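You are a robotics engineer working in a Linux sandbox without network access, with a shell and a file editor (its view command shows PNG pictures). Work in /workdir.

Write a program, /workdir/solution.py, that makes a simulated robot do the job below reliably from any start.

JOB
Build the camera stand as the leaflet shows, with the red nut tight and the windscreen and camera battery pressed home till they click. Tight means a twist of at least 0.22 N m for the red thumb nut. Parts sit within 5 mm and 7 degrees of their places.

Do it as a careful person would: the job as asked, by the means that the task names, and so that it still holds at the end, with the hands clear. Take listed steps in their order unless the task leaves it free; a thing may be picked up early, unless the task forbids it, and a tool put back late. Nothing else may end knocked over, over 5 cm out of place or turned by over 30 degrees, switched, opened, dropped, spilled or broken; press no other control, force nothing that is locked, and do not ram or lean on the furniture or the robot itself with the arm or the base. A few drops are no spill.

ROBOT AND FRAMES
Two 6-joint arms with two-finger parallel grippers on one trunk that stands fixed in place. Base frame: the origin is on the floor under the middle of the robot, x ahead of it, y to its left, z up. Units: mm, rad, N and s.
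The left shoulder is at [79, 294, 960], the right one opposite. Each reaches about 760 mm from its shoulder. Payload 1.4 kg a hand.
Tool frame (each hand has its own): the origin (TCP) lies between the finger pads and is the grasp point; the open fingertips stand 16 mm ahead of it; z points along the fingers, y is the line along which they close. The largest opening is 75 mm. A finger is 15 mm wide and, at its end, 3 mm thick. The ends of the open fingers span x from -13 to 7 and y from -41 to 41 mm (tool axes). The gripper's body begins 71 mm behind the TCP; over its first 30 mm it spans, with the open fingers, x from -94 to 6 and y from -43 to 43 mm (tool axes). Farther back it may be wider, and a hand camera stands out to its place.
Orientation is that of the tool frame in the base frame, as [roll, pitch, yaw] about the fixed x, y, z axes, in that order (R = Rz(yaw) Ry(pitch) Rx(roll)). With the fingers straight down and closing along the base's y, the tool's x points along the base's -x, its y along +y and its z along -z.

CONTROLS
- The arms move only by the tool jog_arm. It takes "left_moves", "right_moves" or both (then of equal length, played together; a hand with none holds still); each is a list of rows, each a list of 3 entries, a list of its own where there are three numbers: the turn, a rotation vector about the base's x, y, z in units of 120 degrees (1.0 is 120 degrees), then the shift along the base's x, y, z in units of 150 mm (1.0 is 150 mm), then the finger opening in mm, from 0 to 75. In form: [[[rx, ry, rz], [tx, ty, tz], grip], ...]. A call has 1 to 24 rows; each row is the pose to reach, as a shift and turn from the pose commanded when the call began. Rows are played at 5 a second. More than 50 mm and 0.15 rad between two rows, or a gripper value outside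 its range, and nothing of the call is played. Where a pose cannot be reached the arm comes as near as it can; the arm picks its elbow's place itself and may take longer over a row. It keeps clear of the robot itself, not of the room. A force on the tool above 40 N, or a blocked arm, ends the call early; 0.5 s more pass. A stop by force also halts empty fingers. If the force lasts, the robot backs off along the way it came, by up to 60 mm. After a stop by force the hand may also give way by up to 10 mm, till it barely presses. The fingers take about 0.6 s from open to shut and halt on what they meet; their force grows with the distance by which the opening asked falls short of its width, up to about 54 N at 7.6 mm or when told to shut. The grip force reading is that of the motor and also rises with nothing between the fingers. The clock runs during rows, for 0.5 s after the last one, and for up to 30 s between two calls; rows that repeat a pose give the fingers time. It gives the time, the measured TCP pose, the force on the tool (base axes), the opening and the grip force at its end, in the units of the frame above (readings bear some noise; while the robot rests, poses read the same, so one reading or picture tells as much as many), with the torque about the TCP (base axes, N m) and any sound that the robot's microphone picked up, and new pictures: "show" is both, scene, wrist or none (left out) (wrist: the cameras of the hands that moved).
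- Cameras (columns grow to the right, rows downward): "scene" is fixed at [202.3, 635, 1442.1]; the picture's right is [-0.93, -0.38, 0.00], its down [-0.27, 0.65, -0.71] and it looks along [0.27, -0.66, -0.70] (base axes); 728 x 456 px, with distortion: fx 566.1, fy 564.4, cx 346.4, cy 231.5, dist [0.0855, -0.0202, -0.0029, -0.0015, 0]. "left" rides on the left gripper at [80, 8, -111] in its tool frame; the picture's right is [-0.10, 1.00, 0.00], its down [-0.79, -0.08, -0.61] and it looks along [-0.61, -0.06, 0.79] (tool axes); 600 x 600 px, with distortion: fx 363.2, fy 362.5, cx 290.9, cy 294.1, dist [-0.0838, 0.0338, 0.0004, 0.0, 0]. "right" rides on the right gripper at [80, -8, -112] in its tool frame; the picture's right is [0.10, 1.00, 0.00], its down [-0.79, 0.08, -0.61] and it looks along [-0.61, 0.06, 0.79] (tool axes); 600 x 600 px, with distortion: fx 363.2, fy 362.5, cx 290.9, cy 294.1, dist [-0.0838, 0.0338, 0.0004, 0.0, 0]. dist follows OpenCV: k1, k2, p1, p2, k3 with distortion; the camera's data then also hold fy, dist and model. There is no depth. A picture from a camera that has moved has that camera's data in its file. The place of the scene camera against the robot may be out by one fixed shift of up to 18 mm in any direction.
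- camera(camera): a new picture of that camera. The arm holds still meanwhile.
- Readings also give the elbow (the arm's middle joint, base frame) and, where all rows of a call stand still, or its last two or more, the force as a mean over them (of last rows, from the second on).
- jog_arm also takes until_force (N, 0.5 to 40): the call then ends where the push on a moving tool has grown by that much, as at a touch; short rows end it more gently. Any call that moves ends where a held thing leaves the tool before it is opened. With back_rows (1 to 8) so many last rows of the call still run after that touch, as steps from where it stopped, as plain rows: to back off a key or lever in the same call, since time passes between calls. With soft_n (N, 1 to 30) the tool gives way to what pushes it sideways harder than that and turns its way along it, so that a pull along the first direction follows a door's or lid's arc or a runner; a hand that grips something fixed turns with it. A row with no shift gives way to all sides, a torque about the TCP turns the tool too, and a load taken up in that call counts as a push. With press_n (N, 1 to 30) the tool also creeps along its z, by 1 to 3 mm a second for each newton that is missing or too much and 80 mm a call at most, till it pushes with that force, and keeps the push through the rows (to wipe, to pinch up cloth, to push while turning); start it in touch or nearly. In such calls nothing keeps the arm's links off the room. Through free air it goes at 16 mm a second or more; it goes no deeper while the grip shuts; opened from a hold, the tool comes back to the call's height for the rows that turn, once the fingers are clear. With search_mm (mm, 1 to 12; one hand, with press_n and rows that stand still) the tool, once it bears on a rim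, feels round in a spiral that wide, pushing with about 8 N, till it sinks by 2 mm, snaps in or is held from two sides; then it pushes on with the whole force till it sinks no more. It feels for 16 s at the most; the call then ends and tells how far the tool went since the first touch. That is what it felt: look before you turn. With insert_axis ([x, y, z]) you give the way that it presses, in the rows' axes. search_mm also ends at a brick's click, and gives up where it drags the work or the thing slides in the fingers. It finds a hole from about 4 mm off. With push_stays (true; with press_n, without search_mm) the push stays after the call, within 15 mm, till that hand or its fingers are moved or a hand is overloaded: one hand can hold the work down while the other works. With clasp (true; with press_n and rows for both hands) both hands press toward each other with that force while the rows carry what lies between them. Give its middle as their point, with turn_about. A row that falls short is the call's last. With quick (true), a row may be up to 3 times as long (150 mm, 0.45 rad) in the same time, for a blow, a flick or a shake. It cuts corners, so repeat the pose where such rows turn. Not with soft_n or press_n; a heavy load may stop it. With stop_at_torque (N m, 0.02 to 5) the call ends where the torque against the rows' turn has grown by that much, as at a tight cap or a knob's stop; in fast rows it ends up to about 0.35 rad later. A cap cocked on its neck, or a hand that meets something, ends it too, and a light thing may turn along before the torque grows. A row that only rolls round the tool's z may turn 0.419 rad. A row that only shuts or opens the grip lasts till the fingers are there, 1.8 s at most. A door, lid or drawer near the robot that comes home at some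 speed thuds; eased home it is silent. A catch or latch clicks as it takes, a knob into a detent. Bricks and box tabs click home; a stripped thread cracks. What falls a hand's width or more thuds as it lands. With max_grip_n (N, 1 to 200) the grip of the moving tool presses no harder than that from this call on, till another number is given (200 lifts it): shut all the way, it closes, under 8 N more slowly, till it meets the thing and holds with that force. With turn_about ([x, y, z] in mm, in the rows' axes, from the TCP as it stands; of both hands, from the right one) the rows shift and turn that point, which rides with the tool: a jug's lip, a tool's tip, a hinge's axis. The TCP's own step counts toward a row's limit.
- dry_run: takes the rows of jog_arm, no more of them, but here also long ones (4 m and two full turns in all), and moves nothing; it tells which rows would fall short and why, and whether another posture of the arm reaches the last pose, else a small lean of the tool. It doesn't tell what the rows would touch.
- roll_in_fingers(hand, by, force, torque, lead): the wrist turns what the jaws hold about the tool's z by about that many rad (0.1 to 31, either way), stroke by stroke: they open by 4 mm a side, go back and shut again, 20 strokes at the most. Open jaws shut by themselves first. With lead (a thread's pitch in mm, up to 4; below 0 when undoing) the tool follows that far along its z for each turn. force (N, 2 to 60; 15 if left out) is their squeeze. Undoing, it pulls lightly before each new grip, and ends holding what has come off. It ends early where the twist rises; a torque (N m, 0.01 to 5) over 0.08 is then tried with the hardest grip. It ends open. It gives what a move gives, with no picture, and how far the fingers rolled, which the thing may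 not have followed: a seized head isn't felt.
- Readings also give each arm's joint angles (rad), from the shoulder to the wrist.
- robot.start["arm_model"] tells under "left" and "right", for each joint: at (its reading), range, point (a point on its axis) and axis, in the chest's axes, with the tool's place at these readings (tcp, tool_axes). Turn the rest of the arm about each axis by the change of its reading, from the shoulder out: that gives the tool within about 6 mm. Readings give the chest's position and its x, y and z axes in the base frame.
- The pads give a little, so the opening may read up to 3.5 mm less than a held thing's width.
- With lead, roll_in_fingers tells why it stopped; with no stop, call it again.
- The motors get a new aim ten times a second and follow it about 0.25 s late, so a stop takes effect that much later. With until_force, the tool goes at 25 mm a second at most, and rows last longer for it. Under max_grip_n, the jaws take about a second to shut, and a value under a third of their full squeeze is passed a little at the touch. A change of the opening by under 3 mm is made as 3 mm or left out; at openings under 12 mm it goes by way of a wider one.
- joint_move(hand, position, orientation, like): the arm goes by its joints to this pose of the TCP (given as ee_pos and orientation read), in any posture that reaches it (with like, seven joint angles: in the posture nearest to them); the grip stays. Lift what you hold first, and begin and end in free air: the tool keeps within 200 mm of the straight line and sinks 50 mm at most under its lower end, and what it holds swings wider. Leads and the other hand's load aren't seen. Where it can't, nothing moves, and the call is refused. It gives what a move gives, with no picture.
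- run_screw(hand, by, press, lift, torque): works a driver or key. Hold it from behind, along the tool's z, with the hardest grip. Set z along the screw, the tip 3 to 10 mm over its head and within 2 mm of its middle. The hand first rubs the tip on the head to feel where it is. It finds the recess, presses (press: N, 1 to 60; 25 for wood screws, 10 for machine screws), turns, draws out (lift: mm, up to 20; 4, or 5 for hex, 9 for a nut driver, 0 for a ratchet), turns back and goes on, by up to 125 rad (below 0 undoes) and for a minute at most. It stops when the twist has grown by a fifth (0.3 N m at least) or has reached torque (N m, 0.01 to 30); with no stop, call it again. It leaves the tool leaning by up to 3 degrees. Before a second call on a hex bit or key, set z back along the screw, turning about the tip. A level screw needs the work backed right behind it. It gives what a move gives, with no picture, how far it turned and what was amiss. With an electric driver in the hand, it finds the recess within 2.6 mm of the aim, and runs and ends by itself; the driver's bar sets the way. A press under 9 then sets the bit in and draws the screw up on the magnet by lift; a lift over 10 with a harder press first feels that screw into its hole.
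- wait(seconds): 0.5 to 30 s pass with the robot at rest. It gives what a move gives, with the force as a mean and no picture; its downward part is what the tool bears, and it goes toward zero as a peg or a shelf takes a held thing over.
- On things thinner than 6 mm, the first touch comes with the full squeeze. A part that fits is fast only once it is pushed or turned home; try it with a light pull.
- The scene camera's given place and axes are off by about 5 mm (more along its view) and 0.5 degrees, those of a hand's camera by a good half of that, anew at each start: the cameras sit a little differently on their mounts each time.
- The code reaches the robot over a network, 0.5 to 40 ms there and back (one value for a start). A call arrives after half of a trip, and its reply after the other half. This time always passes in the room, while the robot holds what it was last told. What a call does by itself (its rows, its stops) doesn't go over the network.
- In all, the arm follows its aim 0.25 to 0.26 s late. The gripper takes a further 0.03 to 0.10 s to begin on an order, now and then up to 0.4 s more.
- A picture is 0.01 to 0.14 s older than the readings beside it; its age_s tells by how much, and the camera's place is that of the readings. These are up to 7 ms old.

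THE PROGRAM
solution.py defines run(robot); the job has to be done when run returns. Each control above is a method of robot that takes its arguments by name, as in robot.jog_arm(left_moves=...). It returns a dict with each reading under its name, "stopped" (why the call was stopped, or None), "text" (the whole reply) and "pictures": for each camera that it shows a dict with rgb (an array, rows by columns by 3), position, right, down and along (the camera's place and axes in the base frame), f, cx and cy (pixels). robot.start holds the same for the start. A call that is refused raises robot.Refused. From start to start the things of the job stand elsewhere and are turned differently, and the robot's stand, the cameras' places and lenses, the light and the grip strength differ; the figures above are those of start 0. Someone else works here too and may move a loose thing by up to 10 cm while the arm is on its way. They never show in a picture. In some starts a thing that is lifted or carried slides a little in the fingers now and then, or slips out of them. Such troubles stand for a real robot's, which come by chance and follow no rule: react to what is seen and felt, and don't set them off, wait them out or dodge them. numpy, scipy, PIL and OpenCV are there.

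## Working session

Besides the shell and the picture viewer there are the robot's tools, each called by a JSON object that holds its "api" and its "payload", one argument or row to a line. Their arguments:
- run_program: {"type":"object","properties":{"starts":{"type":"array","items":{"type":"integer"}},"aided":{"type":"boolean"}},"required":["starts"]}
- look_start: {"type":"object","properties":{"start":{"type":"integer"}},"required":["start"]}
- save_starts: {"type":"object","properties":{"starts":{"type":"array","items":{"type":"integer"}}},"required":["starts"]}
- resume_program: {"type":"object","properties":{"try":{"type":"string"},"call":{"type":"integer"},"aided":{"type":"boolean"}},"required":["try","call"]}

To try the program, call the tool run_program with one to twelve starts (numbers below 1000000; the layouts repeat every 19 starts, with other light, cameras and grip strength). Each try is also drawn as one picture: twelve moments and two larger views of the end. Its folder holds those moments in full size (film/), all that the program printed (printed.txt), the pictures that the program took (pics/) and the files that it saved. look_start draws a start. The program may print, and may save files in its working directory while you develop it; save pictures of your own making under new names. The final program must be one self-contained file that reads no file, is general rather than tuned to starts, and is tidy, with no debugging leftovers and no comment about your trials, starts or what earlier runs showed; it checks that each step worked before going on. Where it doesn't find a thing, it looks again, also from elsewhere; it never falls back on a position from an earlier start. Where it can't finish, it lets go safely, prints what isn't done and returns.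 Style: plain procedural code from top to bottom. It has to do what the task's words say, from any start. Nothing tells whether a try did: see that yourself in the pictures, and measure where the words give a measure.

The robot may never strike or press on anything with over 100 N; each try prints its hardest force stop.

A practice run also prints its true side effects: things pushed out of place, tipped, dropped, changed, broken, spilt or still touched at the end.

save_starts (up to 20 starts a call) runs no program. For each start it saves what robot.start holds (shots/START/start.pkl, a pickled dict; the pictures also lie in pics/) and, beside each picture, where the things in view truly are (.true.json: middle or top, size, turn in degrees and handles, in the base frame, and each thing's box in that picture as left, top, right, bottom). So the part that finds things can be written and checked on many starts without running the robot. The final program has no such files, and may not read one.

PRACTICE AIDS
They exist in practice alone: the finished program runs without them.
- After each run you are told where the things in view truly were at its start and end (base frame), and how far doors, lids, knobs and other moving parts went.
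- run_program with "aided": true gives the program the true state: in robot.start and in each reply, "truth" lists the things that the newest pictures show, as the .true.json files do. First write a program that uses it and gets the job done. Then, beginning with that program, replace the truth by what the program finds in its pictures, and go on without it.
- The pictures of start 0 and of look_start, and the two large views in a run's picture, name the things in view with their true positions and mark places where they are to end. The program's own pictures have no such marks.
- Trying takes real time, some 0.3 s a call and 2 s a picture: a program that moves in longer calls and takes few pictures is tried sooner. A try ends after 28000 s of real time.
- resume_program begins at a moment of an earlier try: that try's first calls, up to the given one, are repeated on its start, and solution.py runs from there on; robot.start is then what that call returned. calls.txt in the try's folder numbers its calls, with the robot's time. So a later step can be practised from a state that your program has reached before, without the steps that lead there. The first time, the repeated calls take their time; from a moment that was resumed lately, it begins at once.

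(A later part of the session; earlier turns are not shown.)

```bash
cd /workdir; ls; cat src/z_run.py; cat src/g_looking.py
```

```text
aa.py
aside.py
ba.py
d1.py
data.py
dev.py
drop.py
e1.py
e2.py
e3.py
ed.py
explib.py
fell.py
flip.py
h1.py
h2.py
hold.py
hw.py
jam.py
k1.py
k10.py
k11.py
k12.py
k13.py
k14.py
k15.py
k16.py
k17.py
k18.py
k19.py
k2.py
k20.py
k21.py
k22.py
k23.py
k24.py
k25.py
k26.py
k27.py
k28.py
k29.py
k3.py
k4.py
k5.py
k6.py
k7.py
k8.py
k9.py
kin.py
last.py
lay.py
lg
lib.py
lint.py
m.png
m1.py
mem.py
mf.py
mk.py
models0.py
mont.py
ms.py
ms2.py
ms3.py
ms4.py
om.py
p1.py
p2.py
p3.py
p4.py
p5.py
p6.py
p7.py
pics
pinch.py
pl.py
r1.py
r2.py
r234.py
r274.py
redo.py
runs
s1.py
sh.py
shots
shove.py
solution.py
src
st.py
start0
steal.py
sv.py
t.py
t1.py
t2.py
t3.py
t4.py
t5.py
t6.py
t7.py
t8.py
tmp
vis.py
vw.py
wv.py
x1.py
x2.py
x3.py


# ---------------------------------------------------------------- the job

ATTEMPTS = 7


def survey(job):
    """Finds the cameras' places on the hands, the kit and all the parts."""
    for hand in job.hands.values():
        hand.kit = frame((450, 50, 745))
        fit_mount(hand, view(job.robot.start["pictures"][hand.name], hand.name))
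    job.things["unknown"] = body(solid([*LOW_THINGS.pieces, box(30, 190, 50, 300, 0, 192)]), np.eye(4))
    views = []
    park(job, job.hands["right"])
    for name, spots in (("left", ((-110, 150), (50, 280))), ("right", ((-120, -130), (0, -320), (130, -100)))):
        views.append(find_kit(job, name))
        hand = job.hands[name]
        if name == "left":
            job.hands["right"].kit = hand.kit
        for spot in spots:
            travel(job, hand, viewpoint(job, hand, square(30, 30, 75, spot), (270, 320, 370), from_above))
            views.append(look(job, hand))
        park(job, hand)
    del job.things["unknown"]
    for name in ("post", "microphone", "diffuser", "nut", "arm", "windscreen", "battery", "lamp", "camera"):
        found = search(job, name, views, holder_poses(PARTS[name]))
        if found:
            adopt(job, name, found)
        else:
            attempt(job, hunt, name, views)


def attempt(job, step, *arguments):
    """Does a step and tells whether it went through."""
    try:
        step(job, *arguments)
        return True
    except (Trouble, job.robot.Refused, ValueError, LookupError, cv2.error) as trouble:
        print(f"{step.__name__}: {trouble}")
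        return False


def get_clear(job, hand):
    """Takes a hand out of what it was doing: a loaded one rises, an empty one opens and draws back."""
    ease_off(job, hand)
    if hand.load in job.fast:
        let_go(job, hand)
    elif hand.load:
        withdraw(job, hand, raised(tool_pose(hand), PARTS[hand.load].depth + 15), 5)
    elif clearance(hand, posture(hand)[None], obstacles(job, hand), hand.width)[0] < 12 or hand.grip == 0:
        hand.held_width = hand.width
        back_off(job, hand)


def recover(job, name, tries):
    """Frees the hands after trouble and finds out anew where the part is."""
    for hand in sorted(job.hands.values(), key=lambda hand: hand.load is not None):
        hand.shunned.append(tool_pose(hand))
        attempt(job, get_clear, hand)
    if job.adrift:
        follow_kit(job)
    for hand in job.hands.values():
        if hand.load and (not attempt(job, check_hold, hand) or hand.load != name
                          or tries % 2 == 0 and PARTS[name].firm):
            put_aside(job, hand)
    if not any(hand.load for hand in job.hands.values()):
        hunt(job, name)


def mount(job, name, tries):
    """Does what is left to do for one part and checks the outcome."""
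    S = PARTS[name]
    if tries:
        recover(job, name, tries)
    elif name not in job.things:
        hunt(job, name)
    anew = height_in_seat(job, name) == np.inf or tries % 3 == 2 and name != "nut" and not is_seated(job, name)
    if anew:
        job.fast.discard(name)
        bring_home(job, name)
    height = height_in_seat(job, name)
    if height < np.inf and name == "nut":
        screw_down(job)
    elif height < np.inf and (name not in job.fast if S.clicks else height > S.play[0] - 1):
        press_home(job, name, not anew)
    if not is_seated(job, name) or S.clicks and name not in job.fast:
        raise Trouble(f"the {name} does not sit in its place")
    job.done.add(name)
    for hand in job.hands.values():
        hand.shunned = []


def build(job):
    """Works on the first part of the leaflet that is not in its place, till there is none."""
    tries = dict.fromkeys(PARTS, 0)
    while len(job.done) < len(PARTS):
        name = next(name for name in PARTS if name not in job.done)
        if tries[name] == ATTEMPTS:
            raise Trouble(f"giving up on the {name}")
        attempt(job, mount, name, tries[name])
        tries[name] += 1


def run(robot):
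    """Builds the stand, frees the hands and tells how far it got."""
    job = SimpleNamespace(robot=robot, hands={name: new_hand(name, robot.start) for name in HANDS},
                          things={}, lost={}, fast=set(), done=set(), heard="", adrift=False)
    if attempt(job, survey):
        attempt(job, build)
    for hand in job.hands.values():
        if len(job.done) < len(PARTS):
            attempt(job, get_clear, hand)
        if hand.load:
            attempt(job, put_aside, hand)
    for hand in job.hands.values():
        attempt(job, park, hand)
    left = [name for name in PARTS if name not in job.done]
    print("Not done: " + ", ".join(left) if left else "The camera stand is built.")


# ---------------------------------------------------------------- looking

GAZE = unit(np.array([0, -0.33, 1.0]))
BOARD_POINTS = np.array([p for p in level_grid(BOARD, 15, 0).reshape(-1, 3) if not within(PLATE, p, 15)])


def body_pose(V, b):
    return V.tool @ b.pose if b.hand else b.pose


def robot_bodies(job, V):
    """The grippers and links as bodies that may hide things."""
    found = []
    for hand in job.hands.values():
        own = V.hand == hand.name
        (fingers, pose), (links, back) = arm_solids(hand, bare=own)
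        found += [body(fingers, np.eye(4), hand.name)] if own else [body(fingers, pose), body(links, back)]
    return found


def things_as_seen(job, views, skip=()):
    own = {V.hand for V in views}
    return [b if b.hand in own else body(b.shape, place_of(job, b)) for name, b in job.things.items()
            if name in PARTS and name not in skip]


def snap(job, hand):
    return view(job.robot.camera(camera=hand.name)["pictures"][hand.name], hand.name)


def fit_kit(V, others, sigmas, start=np.zeros(6)):
    trial, kit = copy(V), body(KIT, np.eye(4))
    settle([trial], [kit], sigmas, others, start)
    trial.share, trial.seen, trial.met = kit.share, kit.seen, kit.met
    return trial


def look(job, hand, V=None):
    """Takes a picture and finds from the kit's edges where it was taken from."""
    V = V or snap(job, hand)
    expect(hand, V)
    V.robot, others = robot_bodies(job, V), things_as_seen(job, [V])
    best = fit_kit(V, others, (6, 5, 4, 3, 2, 1.5, 1, 1))
    if best.share < 0.72 and best.seen > 80:
        unsure, wide, chance = copy(hand), copy(V), np.random.default_rng(0)
        unsure.doubt = hand.doubt + np.diag(np.r_[np.zeros(18), np.full(6, 0.012 ** 2)])
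        expect(unsure, wide)
        for _ in range(14):
            start = chance.multivariate_normal(np.zeros(6), wide.doubt)
            trial = fit_kit(wide, others, (14, 10, 7, 5, 3, 2, 1.5, 1, 1), start)
            if trial.share > best.share + 0.1 and trial.seen > 0.7 * best.seen:
                best, hand.doubt = trial, unsure.doubt if trial.share > 0.55 else hand.doubt
            if best.share > 0.72:
                break
    V.share = best.share
    job.adrift = job.adrift or best.seen > 200 and best.share < 0.45
    if best.share > 0.55:
        learn(hand, best)
        V = best
    board = BOARD_POINTS[in_sight(V, BOARD_POINTS, [(b.shape, body_pose(V, b), 3) for b in V.robot + others])]
    if len(board) > 40 or hand.white is None:
        hand.white = np.median(sample(V.rgb, pixels(V, board)) if len(board) else V.rgb.reshape(-1, 3), 0)
    V.white = hand.white
    return V


def viewpoint(job, hand, points, distances, cost=None, skip=(), keep_off=()):
    """A tool pose from which the hand's camera sees the points.

    The cost rates the directions toward the camera; the arm keeps off the given solids as well as it can.
    """
    target = points.mean(0)
    headings, rolls = np.radians(np.arange(0, 360, 15)), np.radians(np.arange(0, 360, 30))
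    heading, rise, span, roll = (a.ravel() for a in np.meshgrid(
        headings, np.radians([12, 25, 40, 55, 70]), distances, rolls))
    back = np.c_[np.cos(rise) * np.cos(heading), np.cos(rise) * np.sin(heading), np.sin(rise)]
    level = unit(np.cross(Z, back))
    right = np.cos(roll)[:, None] * level + np.sin(roll)[:, None] * np.cross(back, level)
    lenses = np.tile(np.eye(4), (len(back), 1, 1))
    lenses[:, :3, :3] = np.stack([right, np.cross(right, back), -back], 2) @ np.array([X, np.cross(GAZE, X), GAZE])
    lenses[:, :3, 3] = target + span[:, None] * back
    poses = lenses @ inv(hand.mount)
    q = postures_for(hand, poses)
    costs = (0.15 * np.linalg.norm(q - posture(hand), axis=1) + 3 * np.maximum(0, 0.35 - leeway(q))
             + 0.004 * np.abs(span - distances[0]) + (0 if cost is None else cost(back)))
    for T in hand.shunned:
        costs += 2.5 * alike(poses, T, 80, 25)
    order = np.argsort(costs)
    order = order[leeway(q[order]) > 0.1]
    solids, screens = obstacles(job, hand), obstacles(job, hand, (*skip, "unknown"))
    best = np.inf, None
    for batch in batches(order, 60):
        if not len(batch) or costs[batch[0]] > best[0]:
            break
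        spare = clearance(hand, q[batch], keep_off, WIDEST)
        fits = (spare > -2) & (clearance(hand, q[batch], solids, WIDEST, load_skin(job, hand)) > 20)
        for k, crowding in zip(batch[fits], np.maximum(0, 20 - spare[fits])):
            eye = lenses[k, :3, 3]
            covered = np.any([hidden(S, carry(inv(T), points), carry(inv(T), eye), 0) for S, T in screens], 0)
            best = min(best, (costs[k] + 3 * covered.mean() + 0.05 * crowding, poses[k]), key=lambda choice: choice[0])
    if best[1] is None:
        raise Trouble(f"the {hand.name} camera finds no place to look from")
    return best[1]


def from_above(back):
    return 3 * (1 - back[:, 2])


def aslant(back):
    return 3 * np.abs(back[:, 2] - 0.65)


def look_at(job, points, distances, cost, skip=()):
    """Looks at points with the hand on their side of the table."""
    hand = job.hands["left" if carry(kit_pose(job.hands["left"]), points.mean(0))[1] > 0 else "right"]
    park(job, job.hands[OTHER[hand.name]])
    travel(job, hand, viewpoint(job, hand, points, distances, cost, skip), WIDEST)
    return look(job, hand)


def greenness(V):
    r, g, b = V.rgb.transpose(2, 0, 1)
    return np.clip((g - np.maximum(r, b)) / (g + 15), 0, 0.25)


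def fit_plate(job, hand, V):
    """Finds the kit from the plate's green patch in this view, and learns the arm's errors from it."""
    V.tool, V.mount = tool_pose(hand), hand.mount
    green = greenness(V)
    outlines = cv2.findContours((green > 0.11).astype(np.uint8), cv2.RETR_EXTERNAL, cv2.CHAIN_APPROX_NONE)[0]
    patch = shape([*KIT.pieces[:1], painted(box(*PLATE, 0, PLATE_TOP), None, 1000)])
    for outline in sorted(outlines, key=cv2.contourArea, reverse=True)[:2]:
        middle, sides, angle = cv2.minAreaRect(on_level(V, outline[:, 0], PLATE_TOP)[:, :2].astype(np.float32))
        if not (85 < min(sides) < 140 and 150 < max(sides) < 220):
            continue
        heading = (angle + (90 if sides[0] > sides[1] else 0) + 90) % 180 - 90
        trial = copy(hand)
        trial.kit = hand.kit @ frame((*middle, 0)) @ spin(Z, heading) @ frame((-np.mean(GREEN[:2]), 0, 0))
        rough = copy(V)
        rough.tone = cv2.merge([200 * green] * 3)
        expect(trial, rough)
        settle([rough], [body(patch, np.eye(4))], (20, 15, 10, 6, 4, 3, 2, 1.5),
               [body(gripper(hand.width, True), np.eye(4), hand.name)])
        learn(trial, rough)
        job.hands[hand.name] = trial
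        fitted = look(job, trial, V)
        if fitted.share > 0.6:
            return fitted
        job.hands[hand.name] = hand
    return None


def find_kit(job, name):
    """Lets one hand look over the table till it has the plate well in view."""
    for x, y in ((0, 0), (0, 0), (0, 130), (0, -130), (-90, 0), (90, 0), (0, 250), (0, -250)):
        hand = job.hands[name]
        patch = carry(frame((x - 20, y, PLATE_TOP)), square(50, 80, 0))
        travel(job, hand, viewpoint(job, hand, patch, (400, 450), from_above), WIDEST)
        V = snap(job, hand)
        fit_mount(hand, V)
        V = fit_plate(job, hand, V)
        if V:
            job.adrift = False
            return V
    raise Trouble("the stand plate is not to be found")


def follow_kit(job):
    """Lifts both hands off a kit that has been pushed, and finds its new place with an empty one."""
    for hand in job.hands.values():
        withdraw(job, hand, raised(tool_pose(hand), max(0, 250 - tool_pose(hand)[2, 3])), 15)
        hand.doubt = hand.doubt + np.diag(np.r_[np.zeros(12), 5, 5, 0, 0, 0, 0.015, np.zeros(6)] ** 2)
    finder, other = sorted(job.hands.values(), key=lambda hand: hand.load is not None)
    park(job, other)
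    before = kit_pose(finder)
    find_kit(job, finder.name)
    other.kit = other.kit @ inv(before) @ kit_pose(job.hands[finder.name])
```

```bash
cd /workdir; cat src/f_motion.py
```

```text
# ---------------------------------------------------------------- free room

SHELF = solid([box(-200, 163, -600, 600, 600, 872), box(-200, 135, -420, 420, 600, 925)])
LINK_RADIUS = 48.0


def place_of(job, b):
    return tool_pose(job.hands[b.hand]) @ b.pose if b.hand else b.pose


def arm_solids(hand, q=None, opening=None, bare=False):
    """The gripper and the links of an arm, each with its pose in the kit frame."""
    T, joints = forward(hand.name, posture(hand) if q is None else q)
    back = inv(kit_pose(hand))
    links = solid([limb(a, b, LINK_RADIUS - 6) for a, b in zip(joints[0], joints[0, 1:])])
    return [(gripper(hand.width if opening is None else opening, bare), back @ T[0]), (links, back)]


def obstacles(job, hand, skip=(), other_arm=True):
    found = [(S, np.eye(4)) for S in (*FIXTURES, LEAFLET, TRAY)] + [(SHELF, inv(kit_pose(hand)))]
    found += [(b.shape, place_of(job, b)) for name, b in job.things.items()
              if name not in skip and b.hand != hand.name]
    return found + (arm_solids(job.hands[OTHER[hand.name]]) if other_arm else [])


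def room(points, solids, cap=30.0, floor=True):
    """For each set of points, their least distance from the solids; the ground counts as a little farther."""
    flat = points.reshape(-1, 3)
    least = np.minimum(flat[:, 2] - ground(flat, 3) + 2.5, cap) if floor else np.full(len(flat), cap)
    x, y, z = np.ascontiguousarray(flat.T)
    for S, pose in solids:
        corners = carry(pose, S.corners)
        low, high = corners.min(0) - cap, corners.max(0) + cap
        near = np.flatnonzero((x > low[0]) & (x < high[0]) & (y > low[1]) & (y < high[1])
                              & (z > low[2]) & (z < high[2]))
        if len(near):
            least[near] = np.minimum(least[near], distance(S, carry(inv(pose), flat[near])))
    return least.reshape(points.shape[:-1]).min(-1)


def spread_over(poses, points):
    return points @ poses[:, :3, :3].transpose(0, 2, 1) + poses[:, None, :3, 3]


def clearance(hand, q, solids, opening, load=None):
    """How near the arm comes to the solids in each posture."""
    T, joints = forward(hand.name, q)
    back = inv(kit_pose(hand))
    links = np.concatenate([np.linspace(joints[:, k], joints[:, k + 1], n, axis=1)[:, skip:]
                            for k, n, skip in ((0, 6, 3), (1, 7, 1), (2, 3, 1), (3, 2, 1))], 1)
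    fingers = np.vstack([points + side * opening / 2 * Y for side, points in FINGER_SKIN.items()])
    least = np.minimum(room(spread_over(back @ T, fingers), solids),
                       room(spread_over(back @ T, PALM_SKIN), solids, 34) - 4)
    if load is not None:
        least = np.minimum(least, room(spread_over(back @ T, load), solids))
    return np.minimum(least, room(carry(back, links), solids, 30 + LINK_RADIUS) - LINK_RADIUS)


def load_skin(job, hand):
    b = job.things.get(hand.load)
    return None if b is None else carry(b.pose, b.shape.skin[::3])


# ---------------------------------------------------------------- moving

def absorb(job, reply):
    for hand in job.hands.values():
        take_reading(hand, reply)
    job.heard += reply["text"].lower()


def play(job, hand, poses, may_stop=False, **options):
    """Sends the tool through poses, given as they are read. Tells whether it was stopped on the way."""
    poses = [T for a, b in zip([hand.aim, *poses], poses) for T in steps_to(a, apart(a, b), 45, 0.14)]
    for k in range(0, len(poses), 24):
        steps = [apart(hand.aim, T) for T in poses[k:k + 24]]
        rows = [[(s[3:] / np.radians(120)).tolist(), (s[:3] / 150).tolist(), float(hand.grip)] for s in steps]
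        reply = job.robot.jog_arm(**{hand.name + "_moves": rows}, **options)
        absorb(job, reply)
        aim, short = poses[k:k + 24][-1], "out of reach" in reply["text"]
        bumped, hand.leans = "leant on" in reply["text"] and not hand.leans, "leant on" in reply["text"]
        hand.aim = hand.read if reply["stopped"] or short and size(apart(hand.read, aim))[0] > 6 else aim
        if hand.load and hand.grip == 0 and lost_load(hand, reply):
            name, hand.load = hand.load, None
            forget(job, name)
            raise Trouble(f"the {name} slipped out of the {hand.name} hand")
        if reply["stopped"]:
            if may_stop:
                return True
            raise Trouble(f"the {hand.name} arm was stopped: {reply['stopped']}")
        if bumped or short and size(apart(hand.read, aim))[0] > (6 if "other arm" in reply["text"] else 20):
            raise Trouble(f"the {hand.name} arm does not get through")
    return False


def forget(job, name):
    """Strikes a part from those whose places are known, and notes where to look for it first."""
    job.lost[name] = place_of(job, job.things.pop(name))


def lost_load(hand, reply):
    return hand.width < min(2, hand.held_width / 3) or "left the" in str(reply["stopped"])


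def steps_to(start, step, length, angle=0.1):
    count = int(max(size(step)[0] / length, np.linalg.norm(step[3:]) / angle)) + 1
    return [shove(start, step * k / count) for k in range(1, count + 1)]


def reading_at(hand, pose):
    q = postures_for(hand, pose)
    if leeway(q)[0] < -0.06:
        raise Trouble(f"a pose is out of the {hand.name} arm's reach")
    return readings_for(hand, q)[0]


def glide(job, hand, pose, length=12.0, hold=1, **options):
    """Moves the tool in a straight line by as much as it is away from the pose."""
    poses = steps_to(hand.aim, apart(hand.read, reading_at(hand, pose)), length)
    return play(job, hand, poses + poses[-1:] * hold, **options)


def withdraw(job, hand, pose, length):
    """Glides to a pose or, at the end of its reach, as far toward it as the arm goes."""
    if leeway(postures_for(hand, pose))[0] > -0.05:
        glide(job, hand, pose, length)
    else:
        shift = kit_pose(hand)[:3, :3] @ apart(tool_pose(hand), pose)[:3]
        play(job, hand, steps_to(hand.aim, np.r_[shift, 0, 0, 0], length))


def home_in(job, hand, pose, tip):
    """Brings a point that rides with the tool onto its place against the joints' friction, each time from above."""
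    goal, lever = reading_at(hand, pose), frame(tip)
    for gain in (0.9, 0.6, 0.5):
        error = apart(hand.read @ lever, goal @ lever)
        if np.linalg.norm(error[:2]) < 0.7 and abs(error[2]) < 2 and size(error)[1] < 1:
            return
        aim = shove(hand.aim @ lever, gain * error) @ inv(lever)
        play(job, hand, steps_to(hand.aim, apart(hand.aim, raised(aim, 12)), 8)
             + [raised(aim, height) for height in (12, 9, 6, 4, 2.5, 1.5, 0.7, 0)])


def twists(hand, q, tip):
    """For each posture, the joints' torques (N mm) that one newton downward at the tip calls for."""
    q = np.atleast_2d(q)[:, None] + 1e-4 * np.eye(7, 6, -1)
    heights = (forward(hand.name, q.reshape(-1, 6))[0][:, 2] @ np.r_[tip, 1]).reshape(-1, 7)
    return (heights[:, :1] - heights[:, 1:]) / 1e-4


def leaning(hand, pose, tip, force):
    """The command that makes the soft joints press straight down at the tip while the tool is read at this pose."""
    q = backward(hand.name, pose)
    return forward(hand.name, q + force * twists(hand, q, tip) / STIFFNESS)[0][0]


def set_grip(job, hand, opening, **options):
    hand.grip = opening
    play(job, hand, [hand.aim] * 2, **options)


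def between(hand, postures):
    """Closely spaced postures along straight lines in the joints, and how far along each one is."""
    q = [postures[0][None]]
    for a, b in zip(postures, postures[1:]):
        q.append(np.linspace(a, b, int(np.abs((b - a) * [650, 600, 450, 260, 220, 130]).max() / 14) + 2)[1:])
    q = np.vstack(q)
    T = forward(hand.name, q)[0]
    shifts = np.linalg.norm(np.diff(T[:, :3, 3], axis=0), axis=1)
    turns = np.linalg.norm(np.diff(T[:, :3, :3], axis=0), axis=(1, 2)) / np.sqrt(2)
    return q, np.r_[0, np.cumsum(np.maximum(shifts, 300 * turns) + 1e-6)]


def detours(hand, start, goal):
    """Lists of postures to pass through, the plainest first."""
    def lifted(q, height):
        up = backward(hand.name, raised(forward(hand.name, q)[0][0], height))
        return up[0] if leeway(up)[0] > 0.03 else q - [0, height / 450, 0, 0, 0, 0]

    yield []
    heights = (0, 40, 90, 160, 240)
    for a, b in sorted(((a, b) for a in heights for b in heights), key=sum)[1:]:
        yield [lifted(start, a), lifted(goal, b)]
    chance = np.random.default_rng(0)
    for _ in range(120):
        middle = (start + goal) / 2 + chance.normal(size=6) * [0.4, 0.3, 0.3, 0.4, 0.4, 0.4] - [0, 0.45, 0, 0, 0, 0]
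        yield [lifted(start, chance.choice(heights[:3])), middle, lifted(goal, chance.choice(heights[:3]))]


def travel(job, hand, pose, opening=None):
    """Takes the hand to a pose along a way that keeps clear of all that is known, slowly where it is close."""
    start, goal = posture(hand), postures_for(hand, pose)[0]
    solids, load = obstacles(job, hand), load_skin(job, hand)
    opening = hand.grip if opening is None else opening
    wide, best = max(hand.width, opening), None
    for through in detours(hand, start, goal):
        if through and leeway(np.array(through)).min() < min(0, leeway(start[None])[0] - 0.01):
            continue
        q, along = between(hand, [start, *through, goal])
        free = clearance(hand, q, solids, wide, load)
        needed = np.minimum(20, np.minimum(free[0] - 1 + 0.2 * along, free[-1] - 1 + 0.2 * (along[-1] - along)))
        spare = (free - needed).min()
        if (free > np.minimum(needed - 8, 7)).all() and (best is None or spare > best[0]):
            best = spare, q, along, free
        if spare >= 0:
            break
    if best is None:
        hand.shunned += [pose] * 2
        raise Trouble(f"no free way for the {hand.name} arm")
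    _, q, along, free = best
    marks = [0.0]
    while marks[-1] < along[-1]:
        near, gone, to_go = free[np.abs(along - marks[-1]) < 40].min(), marks[-1], along[-1] - marks[-1]
        marks.append(gone + min(np.clip(1.3 * near, 10, 36), 12 + 0.6 * gone, 6 + 0.5 * to_go))
    poses = readings_for(hand, np.array([np.interp(marks[1:], along, angles) for angles in q.T]).T)
    slack = apart(hand.read, hand.aim)
    hand.grip = opening
    play(job, hand, [shove(T, slack * max(0, 0.8 - 0.2 * k)) for k, T in enumerate([*poses, *[poses[-1]] * 2])])
    hand.aim = shove(hand.aim, 0.3 * apart(hand.aim, hand.read))


def park(job, hand):
    """Takes the hand up and out to its own side."""
    rest = inv(kit_pose(hand)) @ frame((290, 420 * SIDE[hand.name], 1010)) @ spin(Y, 180)
    if size(apart(tool_pose(hand), rest))[0] > 30:
        travel(job, hand, rest)
```

```bash
cd /workdir; cp -r src tmp/src_074; cat src/j_handling.py; ./lg 074_start336 2>/dev/null | tail -80; cat shove.py
```

```text
# ---------------------------------------------------------------- picking up, passing on and setting down

# Spreads: by about how many mm and degrees a part may differ from where it is thought to be.
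IN_HAND, SLID, SWUNG = (4, 0.5, 4, 1.5, 8, 1.5), (8, 1, 8, 3, 18, 3), (6, 1, 6, 3, 12, 3)
OFFERED = (3, 3, 3, 2, 2, 2)
SEATED, SETTLING, STANDING = (0.4, 0.4, 1.5, 0.7, 0.7, 1.5), (1.5, 1.5, 6, 2.5, 3.5, 2.5), (0.4, 0.4, 1, 1, 1, 3)
COARSE, FINE = (10, 8, 6, 4, 3, 2, 1.5, 1, 1), (5, 4, 3, 2, 1.5, 1, 1, 0.8, 0.8)


def squashed(S, axis, ratio):
    """A soft shape pressed flatter along an axis."""
    A, S = np.eye(3) + (ratio - 1) * np.outer(axis, axis), copy(S)
    planes = np.c_[S.planes[:, :3] @ inv(A), S.planes[:, 3]]
    S.planes = planes / np.linalg.norm(planes[:, :3], axis=1, keepdims=True)
    S.P, S.tangent, S.N1, S.N2 = S.P @ A, unit(S.tangent @ A), unit(S.N1 @ inv(A)), unit(S.N2 @ inv(A))
    return S


def shape_now(job, b):
    hand = job.hands.get(b.hand)
    return squashed(b.shape, b.pose[1, :3], (hand.width + 0.5) / hand.held_width) if hand and b.shape.give else b.shape


def swung(pose):
    """The poses in the tool frame that a held part can come to by swinging between the fingertips."""
    return [frame(8 * Z) @ spin(Y, angle) @ frame(-8 * Z) @ pose for angle in range(15, 360, 15)]


def best_start(views, b, others, hints):
    """Puts a body where its edges fit best: at its own pose, a hint, somewhere near or, if held, slid or tilted."""
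    steps = np.random.default_rng(0).normal(size=(15, 6)) * np.r_[b.spread[:3], np.radians(b.spread[3:])] * 1.8
    middle, best = frame(carry(b.pose, b.shape.middle)), None
    angles = (12, -12, 24, -24, 36, -36) if b.hand and b.shape.radius < 39 else ()
    shifts = range(15, 75, 8) if b.hand and b.shape.slender and len(views) == 1 else ()
    slid = [b.pose @ frame(-np.copysign(shift, body_pose(views[0], b)[2, 2]) * Z) for shift in shifts]
    tilted = [middle @ spin(Y, angle) @ inv(middle) @ b.pose for angle in angles]
    nearby = [nudge(b.pivot, step) @ inv(b.pivot) @ b.pose for step in steps]
    for k, pose in enumerate([b.pose, *hints, *slid, *tilted, *nearby]):
        trial = body(b.shape, pose, b.hand, b.spread, b.pivot)
        settle([copy(V) for V in views], [trial], COARSE, others)
        trial.score = trial.met - 0.5 * trial.seen - 8 * (k > len(hints))
        best = trial if best is None or trial.score > best.score else best
        if k >= len(hints + slid) and best.share > (0.86 if k < len(hints + slid + tilted) else 0.72):
            break
    b.pose = best.pose


def observe(job, hands, spreads):
    """Looks with these hands' cameras and fits the named things, each within its spread, and the hands together."""
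    views = [look(job, hand) for hand in hands]
    if job.adrift:
        raise Trouble("the stand plate does not show in its place")
    own = [V.hand for V in views]
    bodies = {}
    for name, spread in spreads.items():
        b = job.things[name]
        pose = place_of(job, b)
        bodies[name] = (body(shape_now(job, b), b.pose, b.hand, spread, np.eye(4)) if b.hand in own else
                        body(shape_now(job, b), pose, None, spread, pose if spread in (SEATED, SETTLING) else None))
    others = [body(KIT, np.eye(4)), *things_as_seen(job, views, spreads)]
    for name, b in bodies.items():
        hints = ([nearest_turn(b.shape, seat_of(job, name), b.pose)] if b.spread == SETTLING else
                 swung(b.pose) if b.spread == SWUNG else [])
        best_start(views, b, others + [o for o in bodies.values() if o is not b], hints)
    settle(views, list(bodies.values()), FINE, others)
    for name, b in bodies.items():
        b.hidden = b.seen <= 25
        b.good = b.share > 0.55 and not b.hidden
    if all(b.good or b.hidden for b in bodies.values()):
        for hand, V in zip(hands, views):
            learn(hand, V)
    for name, b in bodies.items():
        old = job.things[name]
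        if b.good:
            pose = nearest_turn(b.shape, b.pose, old.pose if b.hand == old.hand else place_of(job, old))
            pose = grounded(b.shape, pose) if b.spread == RESTING else pose
            old.pose = pose if b.hand == old.hand else inv(tool_pose(job.hands[old.hand])) @ pose
    return views, bodies


def take(job, hand, name, grasp, width, slant=np.eye(4), excess=3):
    """Shuts the fingers on a part that lies about or that the other hand holds."""
    b = job.things[name]
    giver, known, planned = job.hands.get(b.hand), b.pose, place_of(job, b) @ grasp @ slant
    travel(job, hand, backed(planned, APPROACH), opened(width))
    spread = OFFERED if giver else RESTING if lift_for(job, name) == FREE_LIFT else STANDING
    if not observe(job, [hand], {name: spread})[1][name].good or not giver and offset(b.shape, b.pose, known)[0] > 8:
        if giver:
            observe(job, [hand, giver], {name: SWUNG})
        raise Trouble(f"the {name} is not where it was")
    pose = place_of(job, b) @ grasp @ slant
    if leeway(postures_for(hand, pose))[0] < 0.03:
        pose = frame(pose[:3, 3], planned[:3, :3])
    glide(job, hand, backed(pose, 20), hold=2)
    glide(job, hand, pose, 5, hold=2)
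    miss = size(apart(tool_pose(hand), pose))[0]
    if miss > 6:
        raise Trouble(f"the {hand.name} hand met something on its way to the {name}")
    if miss > 1.5 or slant[:3, 3].any():
        glide(job, hand, raised(pose, -2.5 * slant[:3, 3].any()), 5)
    tire_of(b.shape, grasp)
    set_grip(job, hand, 0, max_grip_n=b.shape.squeeze if width > 6 else 200)
    if not max(width - 4 - b.shape.give, 1) < hand.width < width + excess:
        raise Trouble(f"the {hand.name} hand did not get hold of the {name}")
    b.pose, b.hand = inv(grasp @ frame(slant[:3, 3])), hand.name
    hand.load, hand.held_width = name, width
    if giver:
        back_off(job, giver)


def back_off(job, hand):
    """Opens the fingers a little and draws them back."""
    hand.load = None
    set_grip(job, hand, opened(hand.held_width, 9), max_grip_n=200)
    withdraw(job, hand, backed(tool_pose(hand), APPROACH), 8)


def let_go(job, hand):
    b = job.things[hand.load]
    b.pose, b.hand = place_of(job, b), None
    back_off(job, hand)


def check_hold(job, hand):
    """Finds how the part lies in the fingers."""
    if not any(observe(job, [hand], {hand.load: spread})[1][hand.load].good for spread in (IN_HAND, SLID)):
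        observe(job, [hand], {hand.load: SWUNG})
        raise Trouble(f"the {hand.load} does not show in the {hand.name} hand")


def weigh_rivals(job, name, views):
    """Lets these views speak for or against each of the ways in which a part might lie."""
    b, S, others = job.things[name], PARTS[name], things_as_seen(job, [], (name,))
    masks = [unexplained(V, S.colour, others) for V in views]
    fits = [rate(S, pose, views, masks, others) for _, pose in b.rivals]
    gains = [40 * hollow_match(views[0], S, fit.pose, others) if S.hollow else fit.score for fit in fits]
    b.rivals = [(score + gain, pose) for (score, pose), gain in zip(b.rivals, gains)]
    b.rivals.sort(key=lambda rival: -rival[0])
    b.pose = b.rivals[0][1]
    return any(plausible(fit) for fit in fits)


def make_sure(job, name):
    """Looks at a part from close by till it is clear which way round it lies."""
    b, S, taken = job.things[name], PARTS[name], []
    while len(b.rivals) > 1 and b.rivals[1][0] > 0.96 * b.rivals[0][0] - 45 and len(taken) < 4:
        faces = np.array([pose[:3, :3] @ S.telltale for _, pose in b.rivals[:2]]).T
        V = look_at(job, carry(b.pose, S.skin[::40]), (170, 210, 260), lambda back: 4 * (
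            1 - (back @ faces).max(1)) + sum(2 * (back @ old > 0.9) for old in taken), (name,))
        taken.append(unit(lens_pose(V)[:3, 3] - carry(b.pose, S.middle)))
        if not weigh_rivals(job, name, [V]):
            raise Trouble(f"the {name} is not where it was")
    b.rivals = []


def put_aside(job, hand):
    """Lays the held part on a free spot where it falls least: on a side, or as it hangs, far from the table's edge."""
    name, b = hand.load, job.things[hand.load]
    S, hanging = b.shape, frame(R=place_of(job, b)[:3, :3])
    hanging = frame(-carry(hanging, S.middle) * [1, 1, 0] - carry(hanging, S.corners)[:, 2].min() * Z) @ hanging
    fall = max(carry(hanging, S.core)[2] - carry(S.rests[0], S.core)[2], 0)
    poses = [(0, pose @ T) for pose in resting_poses(job, name, S.rests[:max(S.firm, 1)], 6) for T in S.turns]
    poses += [(fall * (1 - carry(pose, S.core)[0] / 300), pose) for pose in resting_poses(job, name, [hanging], 6)]
    ways = sorted(product((3, 10, 25), poses), key=lambda way: way[0] + way[1][0])
    tools = np.reshape([raised(pose, height) @ inv(b.pose) for height, (_, pose) in ways], (-1, 4, 4))
    widths, solids = np.full(len(tools), hand.held_width), obstacles(job, hand, (), False)
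    for k in np.flatnonzero(tool_costs(hand, tools, widths, 60, None, 10) < np.inf):
        if tool_costs(hand, tools[[k]], widths[[k]], 60, solids, 10)[0] < np.inf:
            park(job, job.hands[OTHER[hand.name]])
            travel(job, hand, raised(tools[k], 60))
            glide(job, hand, raised(tools[k], -2), 4, may_stop=True, until_force=15)
            return let_go(job, hand)
    raise Trouble(f"there is no place to lay the {name} down")


def lift_out(job, hand, height):
    """Raises the held part by this much, and then by what is missing if it has slid down in the fingers."""
    b = job.things[hand.load]

    def foot():
        return carry(place_of(job, b), b.shape.corners)[:, 2].min()

    goal = foot() + height
    glide(job, hand, raised(tool_pose(hand), height), 6)
    check_hold(job, hand)
    if foot() < goal - 12:
        withdraw(job, hand, raised(tool_pose(hand), goal - foot()), 6)
        check_hold(job, hand)


def fetch(job, name):
    """Takes a part out of a tight spot and lays it down where there is more room."""
    hand, grasp, width = choose_pinch(job, name)
    park(job, job.hands[OTHER[hand.name]])
    take(job, hand, name, grasp, width, excess=12)
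    glide(job, hand, raised(tool_pose(hand), FREE_LIFT), 6)
    put_aside(job, hand)
    hunt(job, name)


def pick_up(job, name):
    """Lifts a part with the grasp that leads best to its seat, or else fetches it out to where that can be done."""
    make_sure(job, name)
    pick, lift = choose_pick(job, name), lift_for(job, name)
    if pick is None:
        return fetch(job, name)
    hand, grasp, width, slant = pick
    park(job, job.hands[OTHER[hand.name]])
    take(job, hand, name, grasp, width, slant)
    lift_out(job, hand, lift)


def present_grasp(job, name):
    b = job.things[name]
    return grasp_list([inv(b.pose)], [job.hands[b.hand].held_width], [0], MADE)


def set_down(job, hand, pose):
    b = job.things[hand.load]
    travel(job, hand, raised(pose, 25) @ inv(b.pose))
    check_hold(job, hand)
    glide(job, hand, raised(pose, 8) @ inv(b.pose), hold=2)
    glide(job, hand, raised(pose, -1) @ inv(b.pose), 3)
    let_go(job, hand)
    b.pose = pose


def hand_over(job, giver, grasp, width, meeting):
    name, taker = giver.load, job.hands[OTHER[giver.name]]
    park(job, taker)
    travel(job, giver, meeting @ inv(job.things[name].pose))
    check_hold(job, giver)
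    take(job, taker, name, grasp, width)
    park(job, giver)
    check_hold(job, taker)


def meeting_is_free(job, name, grasp, meeting):
    """Whether both arms have room at a meeting."""
    b = job.things[name]
    giver, taker = job.hands[b.hand], job.hands[OTHER[b.hand]]
    given, taken = (np.concatenate([postures_for(hand, backed(T, length)) for length in (0, APPROACH)])
                    for hand, T in ((giver, meeting @ inv(b.pose)), (taker, meeting @ grasp)))
    return (clearance(giver, given, obstacles(job, giver, (name,), False), WIDEST, load_skin(job, giver)).min() > 20
            and clearance(taker, taken, obstacles(job, taker, (name,), False), WIDEST).min() > 20
            and clearance(taker, taken, arm_solids(giver, given[0])[1:], WIDEST).min() > 25
            and clearance(giver, given, arm_solids(taker, taken[0])[1:], WIDEST).min() > 25)


def regrasp(job, name):
    """Sets the held part down or passes it to the other hand, whichever brings it nearer to its seat."""
    S, hand = PARTS[name], job.hands[job.things[name].hand]
    grasps, held, lying_about = grasps_of(S), present_grasp(job, name), resting_poses(job, name, S.rests[:S.firm])
    values = {side: costs for side, (costs, _) in seating_costs(job, name, grasps).items()}
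    solids = {side: obstacles(job, job.hands[side], (name,), False) for side in HANDS}
    for _ in range(3):
        downs = []
        for pose in lying_about:
            (cost,), (turned,) = access(hand, S, held, pose, FREE_LIFT, solids[hand.name], 10)
            if cost < np.inf:
                onward = min((access(job.hands[side], S, grasps, pose, FREE_LIFT, solids[side])[0]
                              + grasps.costs + values[side]).min() for side in HANDS)
                downs.append((cost + REGRASP + onward, pose @ turned))
        cost, pose = min(downs, key=lambda down: down[0], default=(np.inf, None))
        ways = handovers(job, S, hand, held, [0], grasps, values[OTHER[hand.name]])
        for passing, _, grasp, width, meeting in ways[:300]:
            if passing + 0.5 < cost and meeting_is_free(job, name, grasp, meeting):
                return hand_over(job, hand, grasp, width, meeting)
        if cost < np.inf:
            return set_down(job, hand, pose)
        values = with_regrasp(job, name, grasps, values, {side: grasps.costs for side in HANDS})
    put_aside(job, hand)
    hunt(job, name)
== 074_start336
[25 90s] hand_over p[-137.9 -162.6  110.6] tilt54 az82
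[62 153s] DONE lamp offset 0.7 mm 0.3 deg
[90 203s] DONE diffuser offset 1.5 mm 4.2 deg
[116 246s] DONE microphone offset 2.1 mm 0.8 deg
[153 315s] press_home windscreen
[164 343s]    > jog_arm right {} F [0.2, -0.2, 14.5] T [-0.07, 0.17, 0.03] w 0.0 39.8 | ['heard: snap']
[167 346s] DONE windscreen offset 1.2 mm 1.5 deg
[180 373s] TROUBLE mount:2601 mount:2445 bring_home:2362 put_in:2230 travel:978 play:2523 play:850 Trouble('the left arm was stopped: stopped in row 3 (left hand): the fo
[185 380s]    > jog_arm left {} F [2.9, -3.1, -28.7] T [-0.06, -1.34, 0.99] w 19.8 58.4 | ['heard: thud', 'stops so far: 1, the hardest at 40 N']
[186 380s] TROUBLE check_hold:1943 <genexpr>:1943 observe:2548 observe:1869 Trouble('the stand plate does not show in its place')
[186 380s] put_aside post
[191 392s] TROUBLE mount:2601 mount:2439 recover:2430 put_aside:1989 let_go:1938 back_off:1932 withdraw:889 play:2523 play:852 Trouble('the left arm does not get through'
[194 396s] TROUBLE get_clear:2417 back_off:1932 withdraw:889 play:2523 play:852 Trouble('the left arm does not get through')
[196 397s] TROUBLE mount:2601 mount:2439 recover:2426 follow_kit:2653 follow_kit:1160 withdraw:889 play:2523 play:852 Trouble('the left arm does not get through')
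[199 400s] TROUBLE get_clear:2417 back_off:1932 withdraw:889 play:2523 play:852 Trouble('the left arm does not get through')
[201 402s] TROUBLE mount:2601 mount:2439 recover:2426 follow_kit:2653 follow_kit:1160 withdraw:889 play:2523 play:852 Trouble('the left arm does not get through')
[204 404s] TROUBLE mount:2601 mount:2439 recover:2426 follow_kit:2653 follow_kit:1160 withdraw:889 play:2523 play:852 Trouble('the left arm does not get through')
[207 407s] TROUBLE mount:2601 mount:2439 recover:2426 follow_kit:2653 follow_kit:1160 withdraw:889 play:2523 play:852 Trouble('the left arm does not get through')
[213 413s] hunt post
[238 513s] TROUBLE mount:2601 mount:2439 recover:2432 hunt:1522 Trouble('the post is not to be found')
[238 513s] TROUBLE build:2464 Trouble('giving up on the post')
[241 526s] END real 484 s

_lift_out = lift_out; DEV.did = set()
def lift_out(job, hand, height):
    global glide
    name = hand.load; kind = int(abs(job.robot.start["left_ee_pos"][0]) * 10) % 3
    if name in ("post", "microphone") and name not in DEV.did:
        DEV.did.add(name); g = glide
        def once(job, hand, pose, length):
            global glide
            glide = g
            if name == "post" and kind:
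                step = frame((-19, -35, 0) if kind == 1 else (10, 30, 0)); say("HOOK drag", step[:3, 3]); print("drag", step[:3, 3])
                g(job, hand, step @ tool_pose(hand), 3); pose = step @ pose
            if kind != 2:
                by = 33 if name == "post" else 18; say("HOOK slide", by); print("slide", name, by)
                set_grip(job, hand, hand.held_width + 5); g(job, hand, raised(tool_pose(hand), by), 6); set_grip(job, hand, 0)
            g(job, hand, pose, length)
        glide = once
    _lift_out(job, hand, height)
    say("lifted", name, "grip", inv(job.things[name].pose)[:3, 3], "foot %.1f" % carry(place_of(job, job.things[name]), PARTS[name].corners)[:, 2].min())
_follow_kit = follow_kit
def follow_kit(job):
    b = [kit_pose(h) for h in job.hands.values()]; _follow_kit(job); say("follow_kit", *[short(apart(T, kit_pose(h))) for T, h in zip(b, job.hands.values())])
```

```bash
cd /workdir; grep -n "" runs/074_start336/log.txt | sed -n '/\[176 /,/\[214 /p' | cut -c1-330 | head -70
```

```text
(no output)
```

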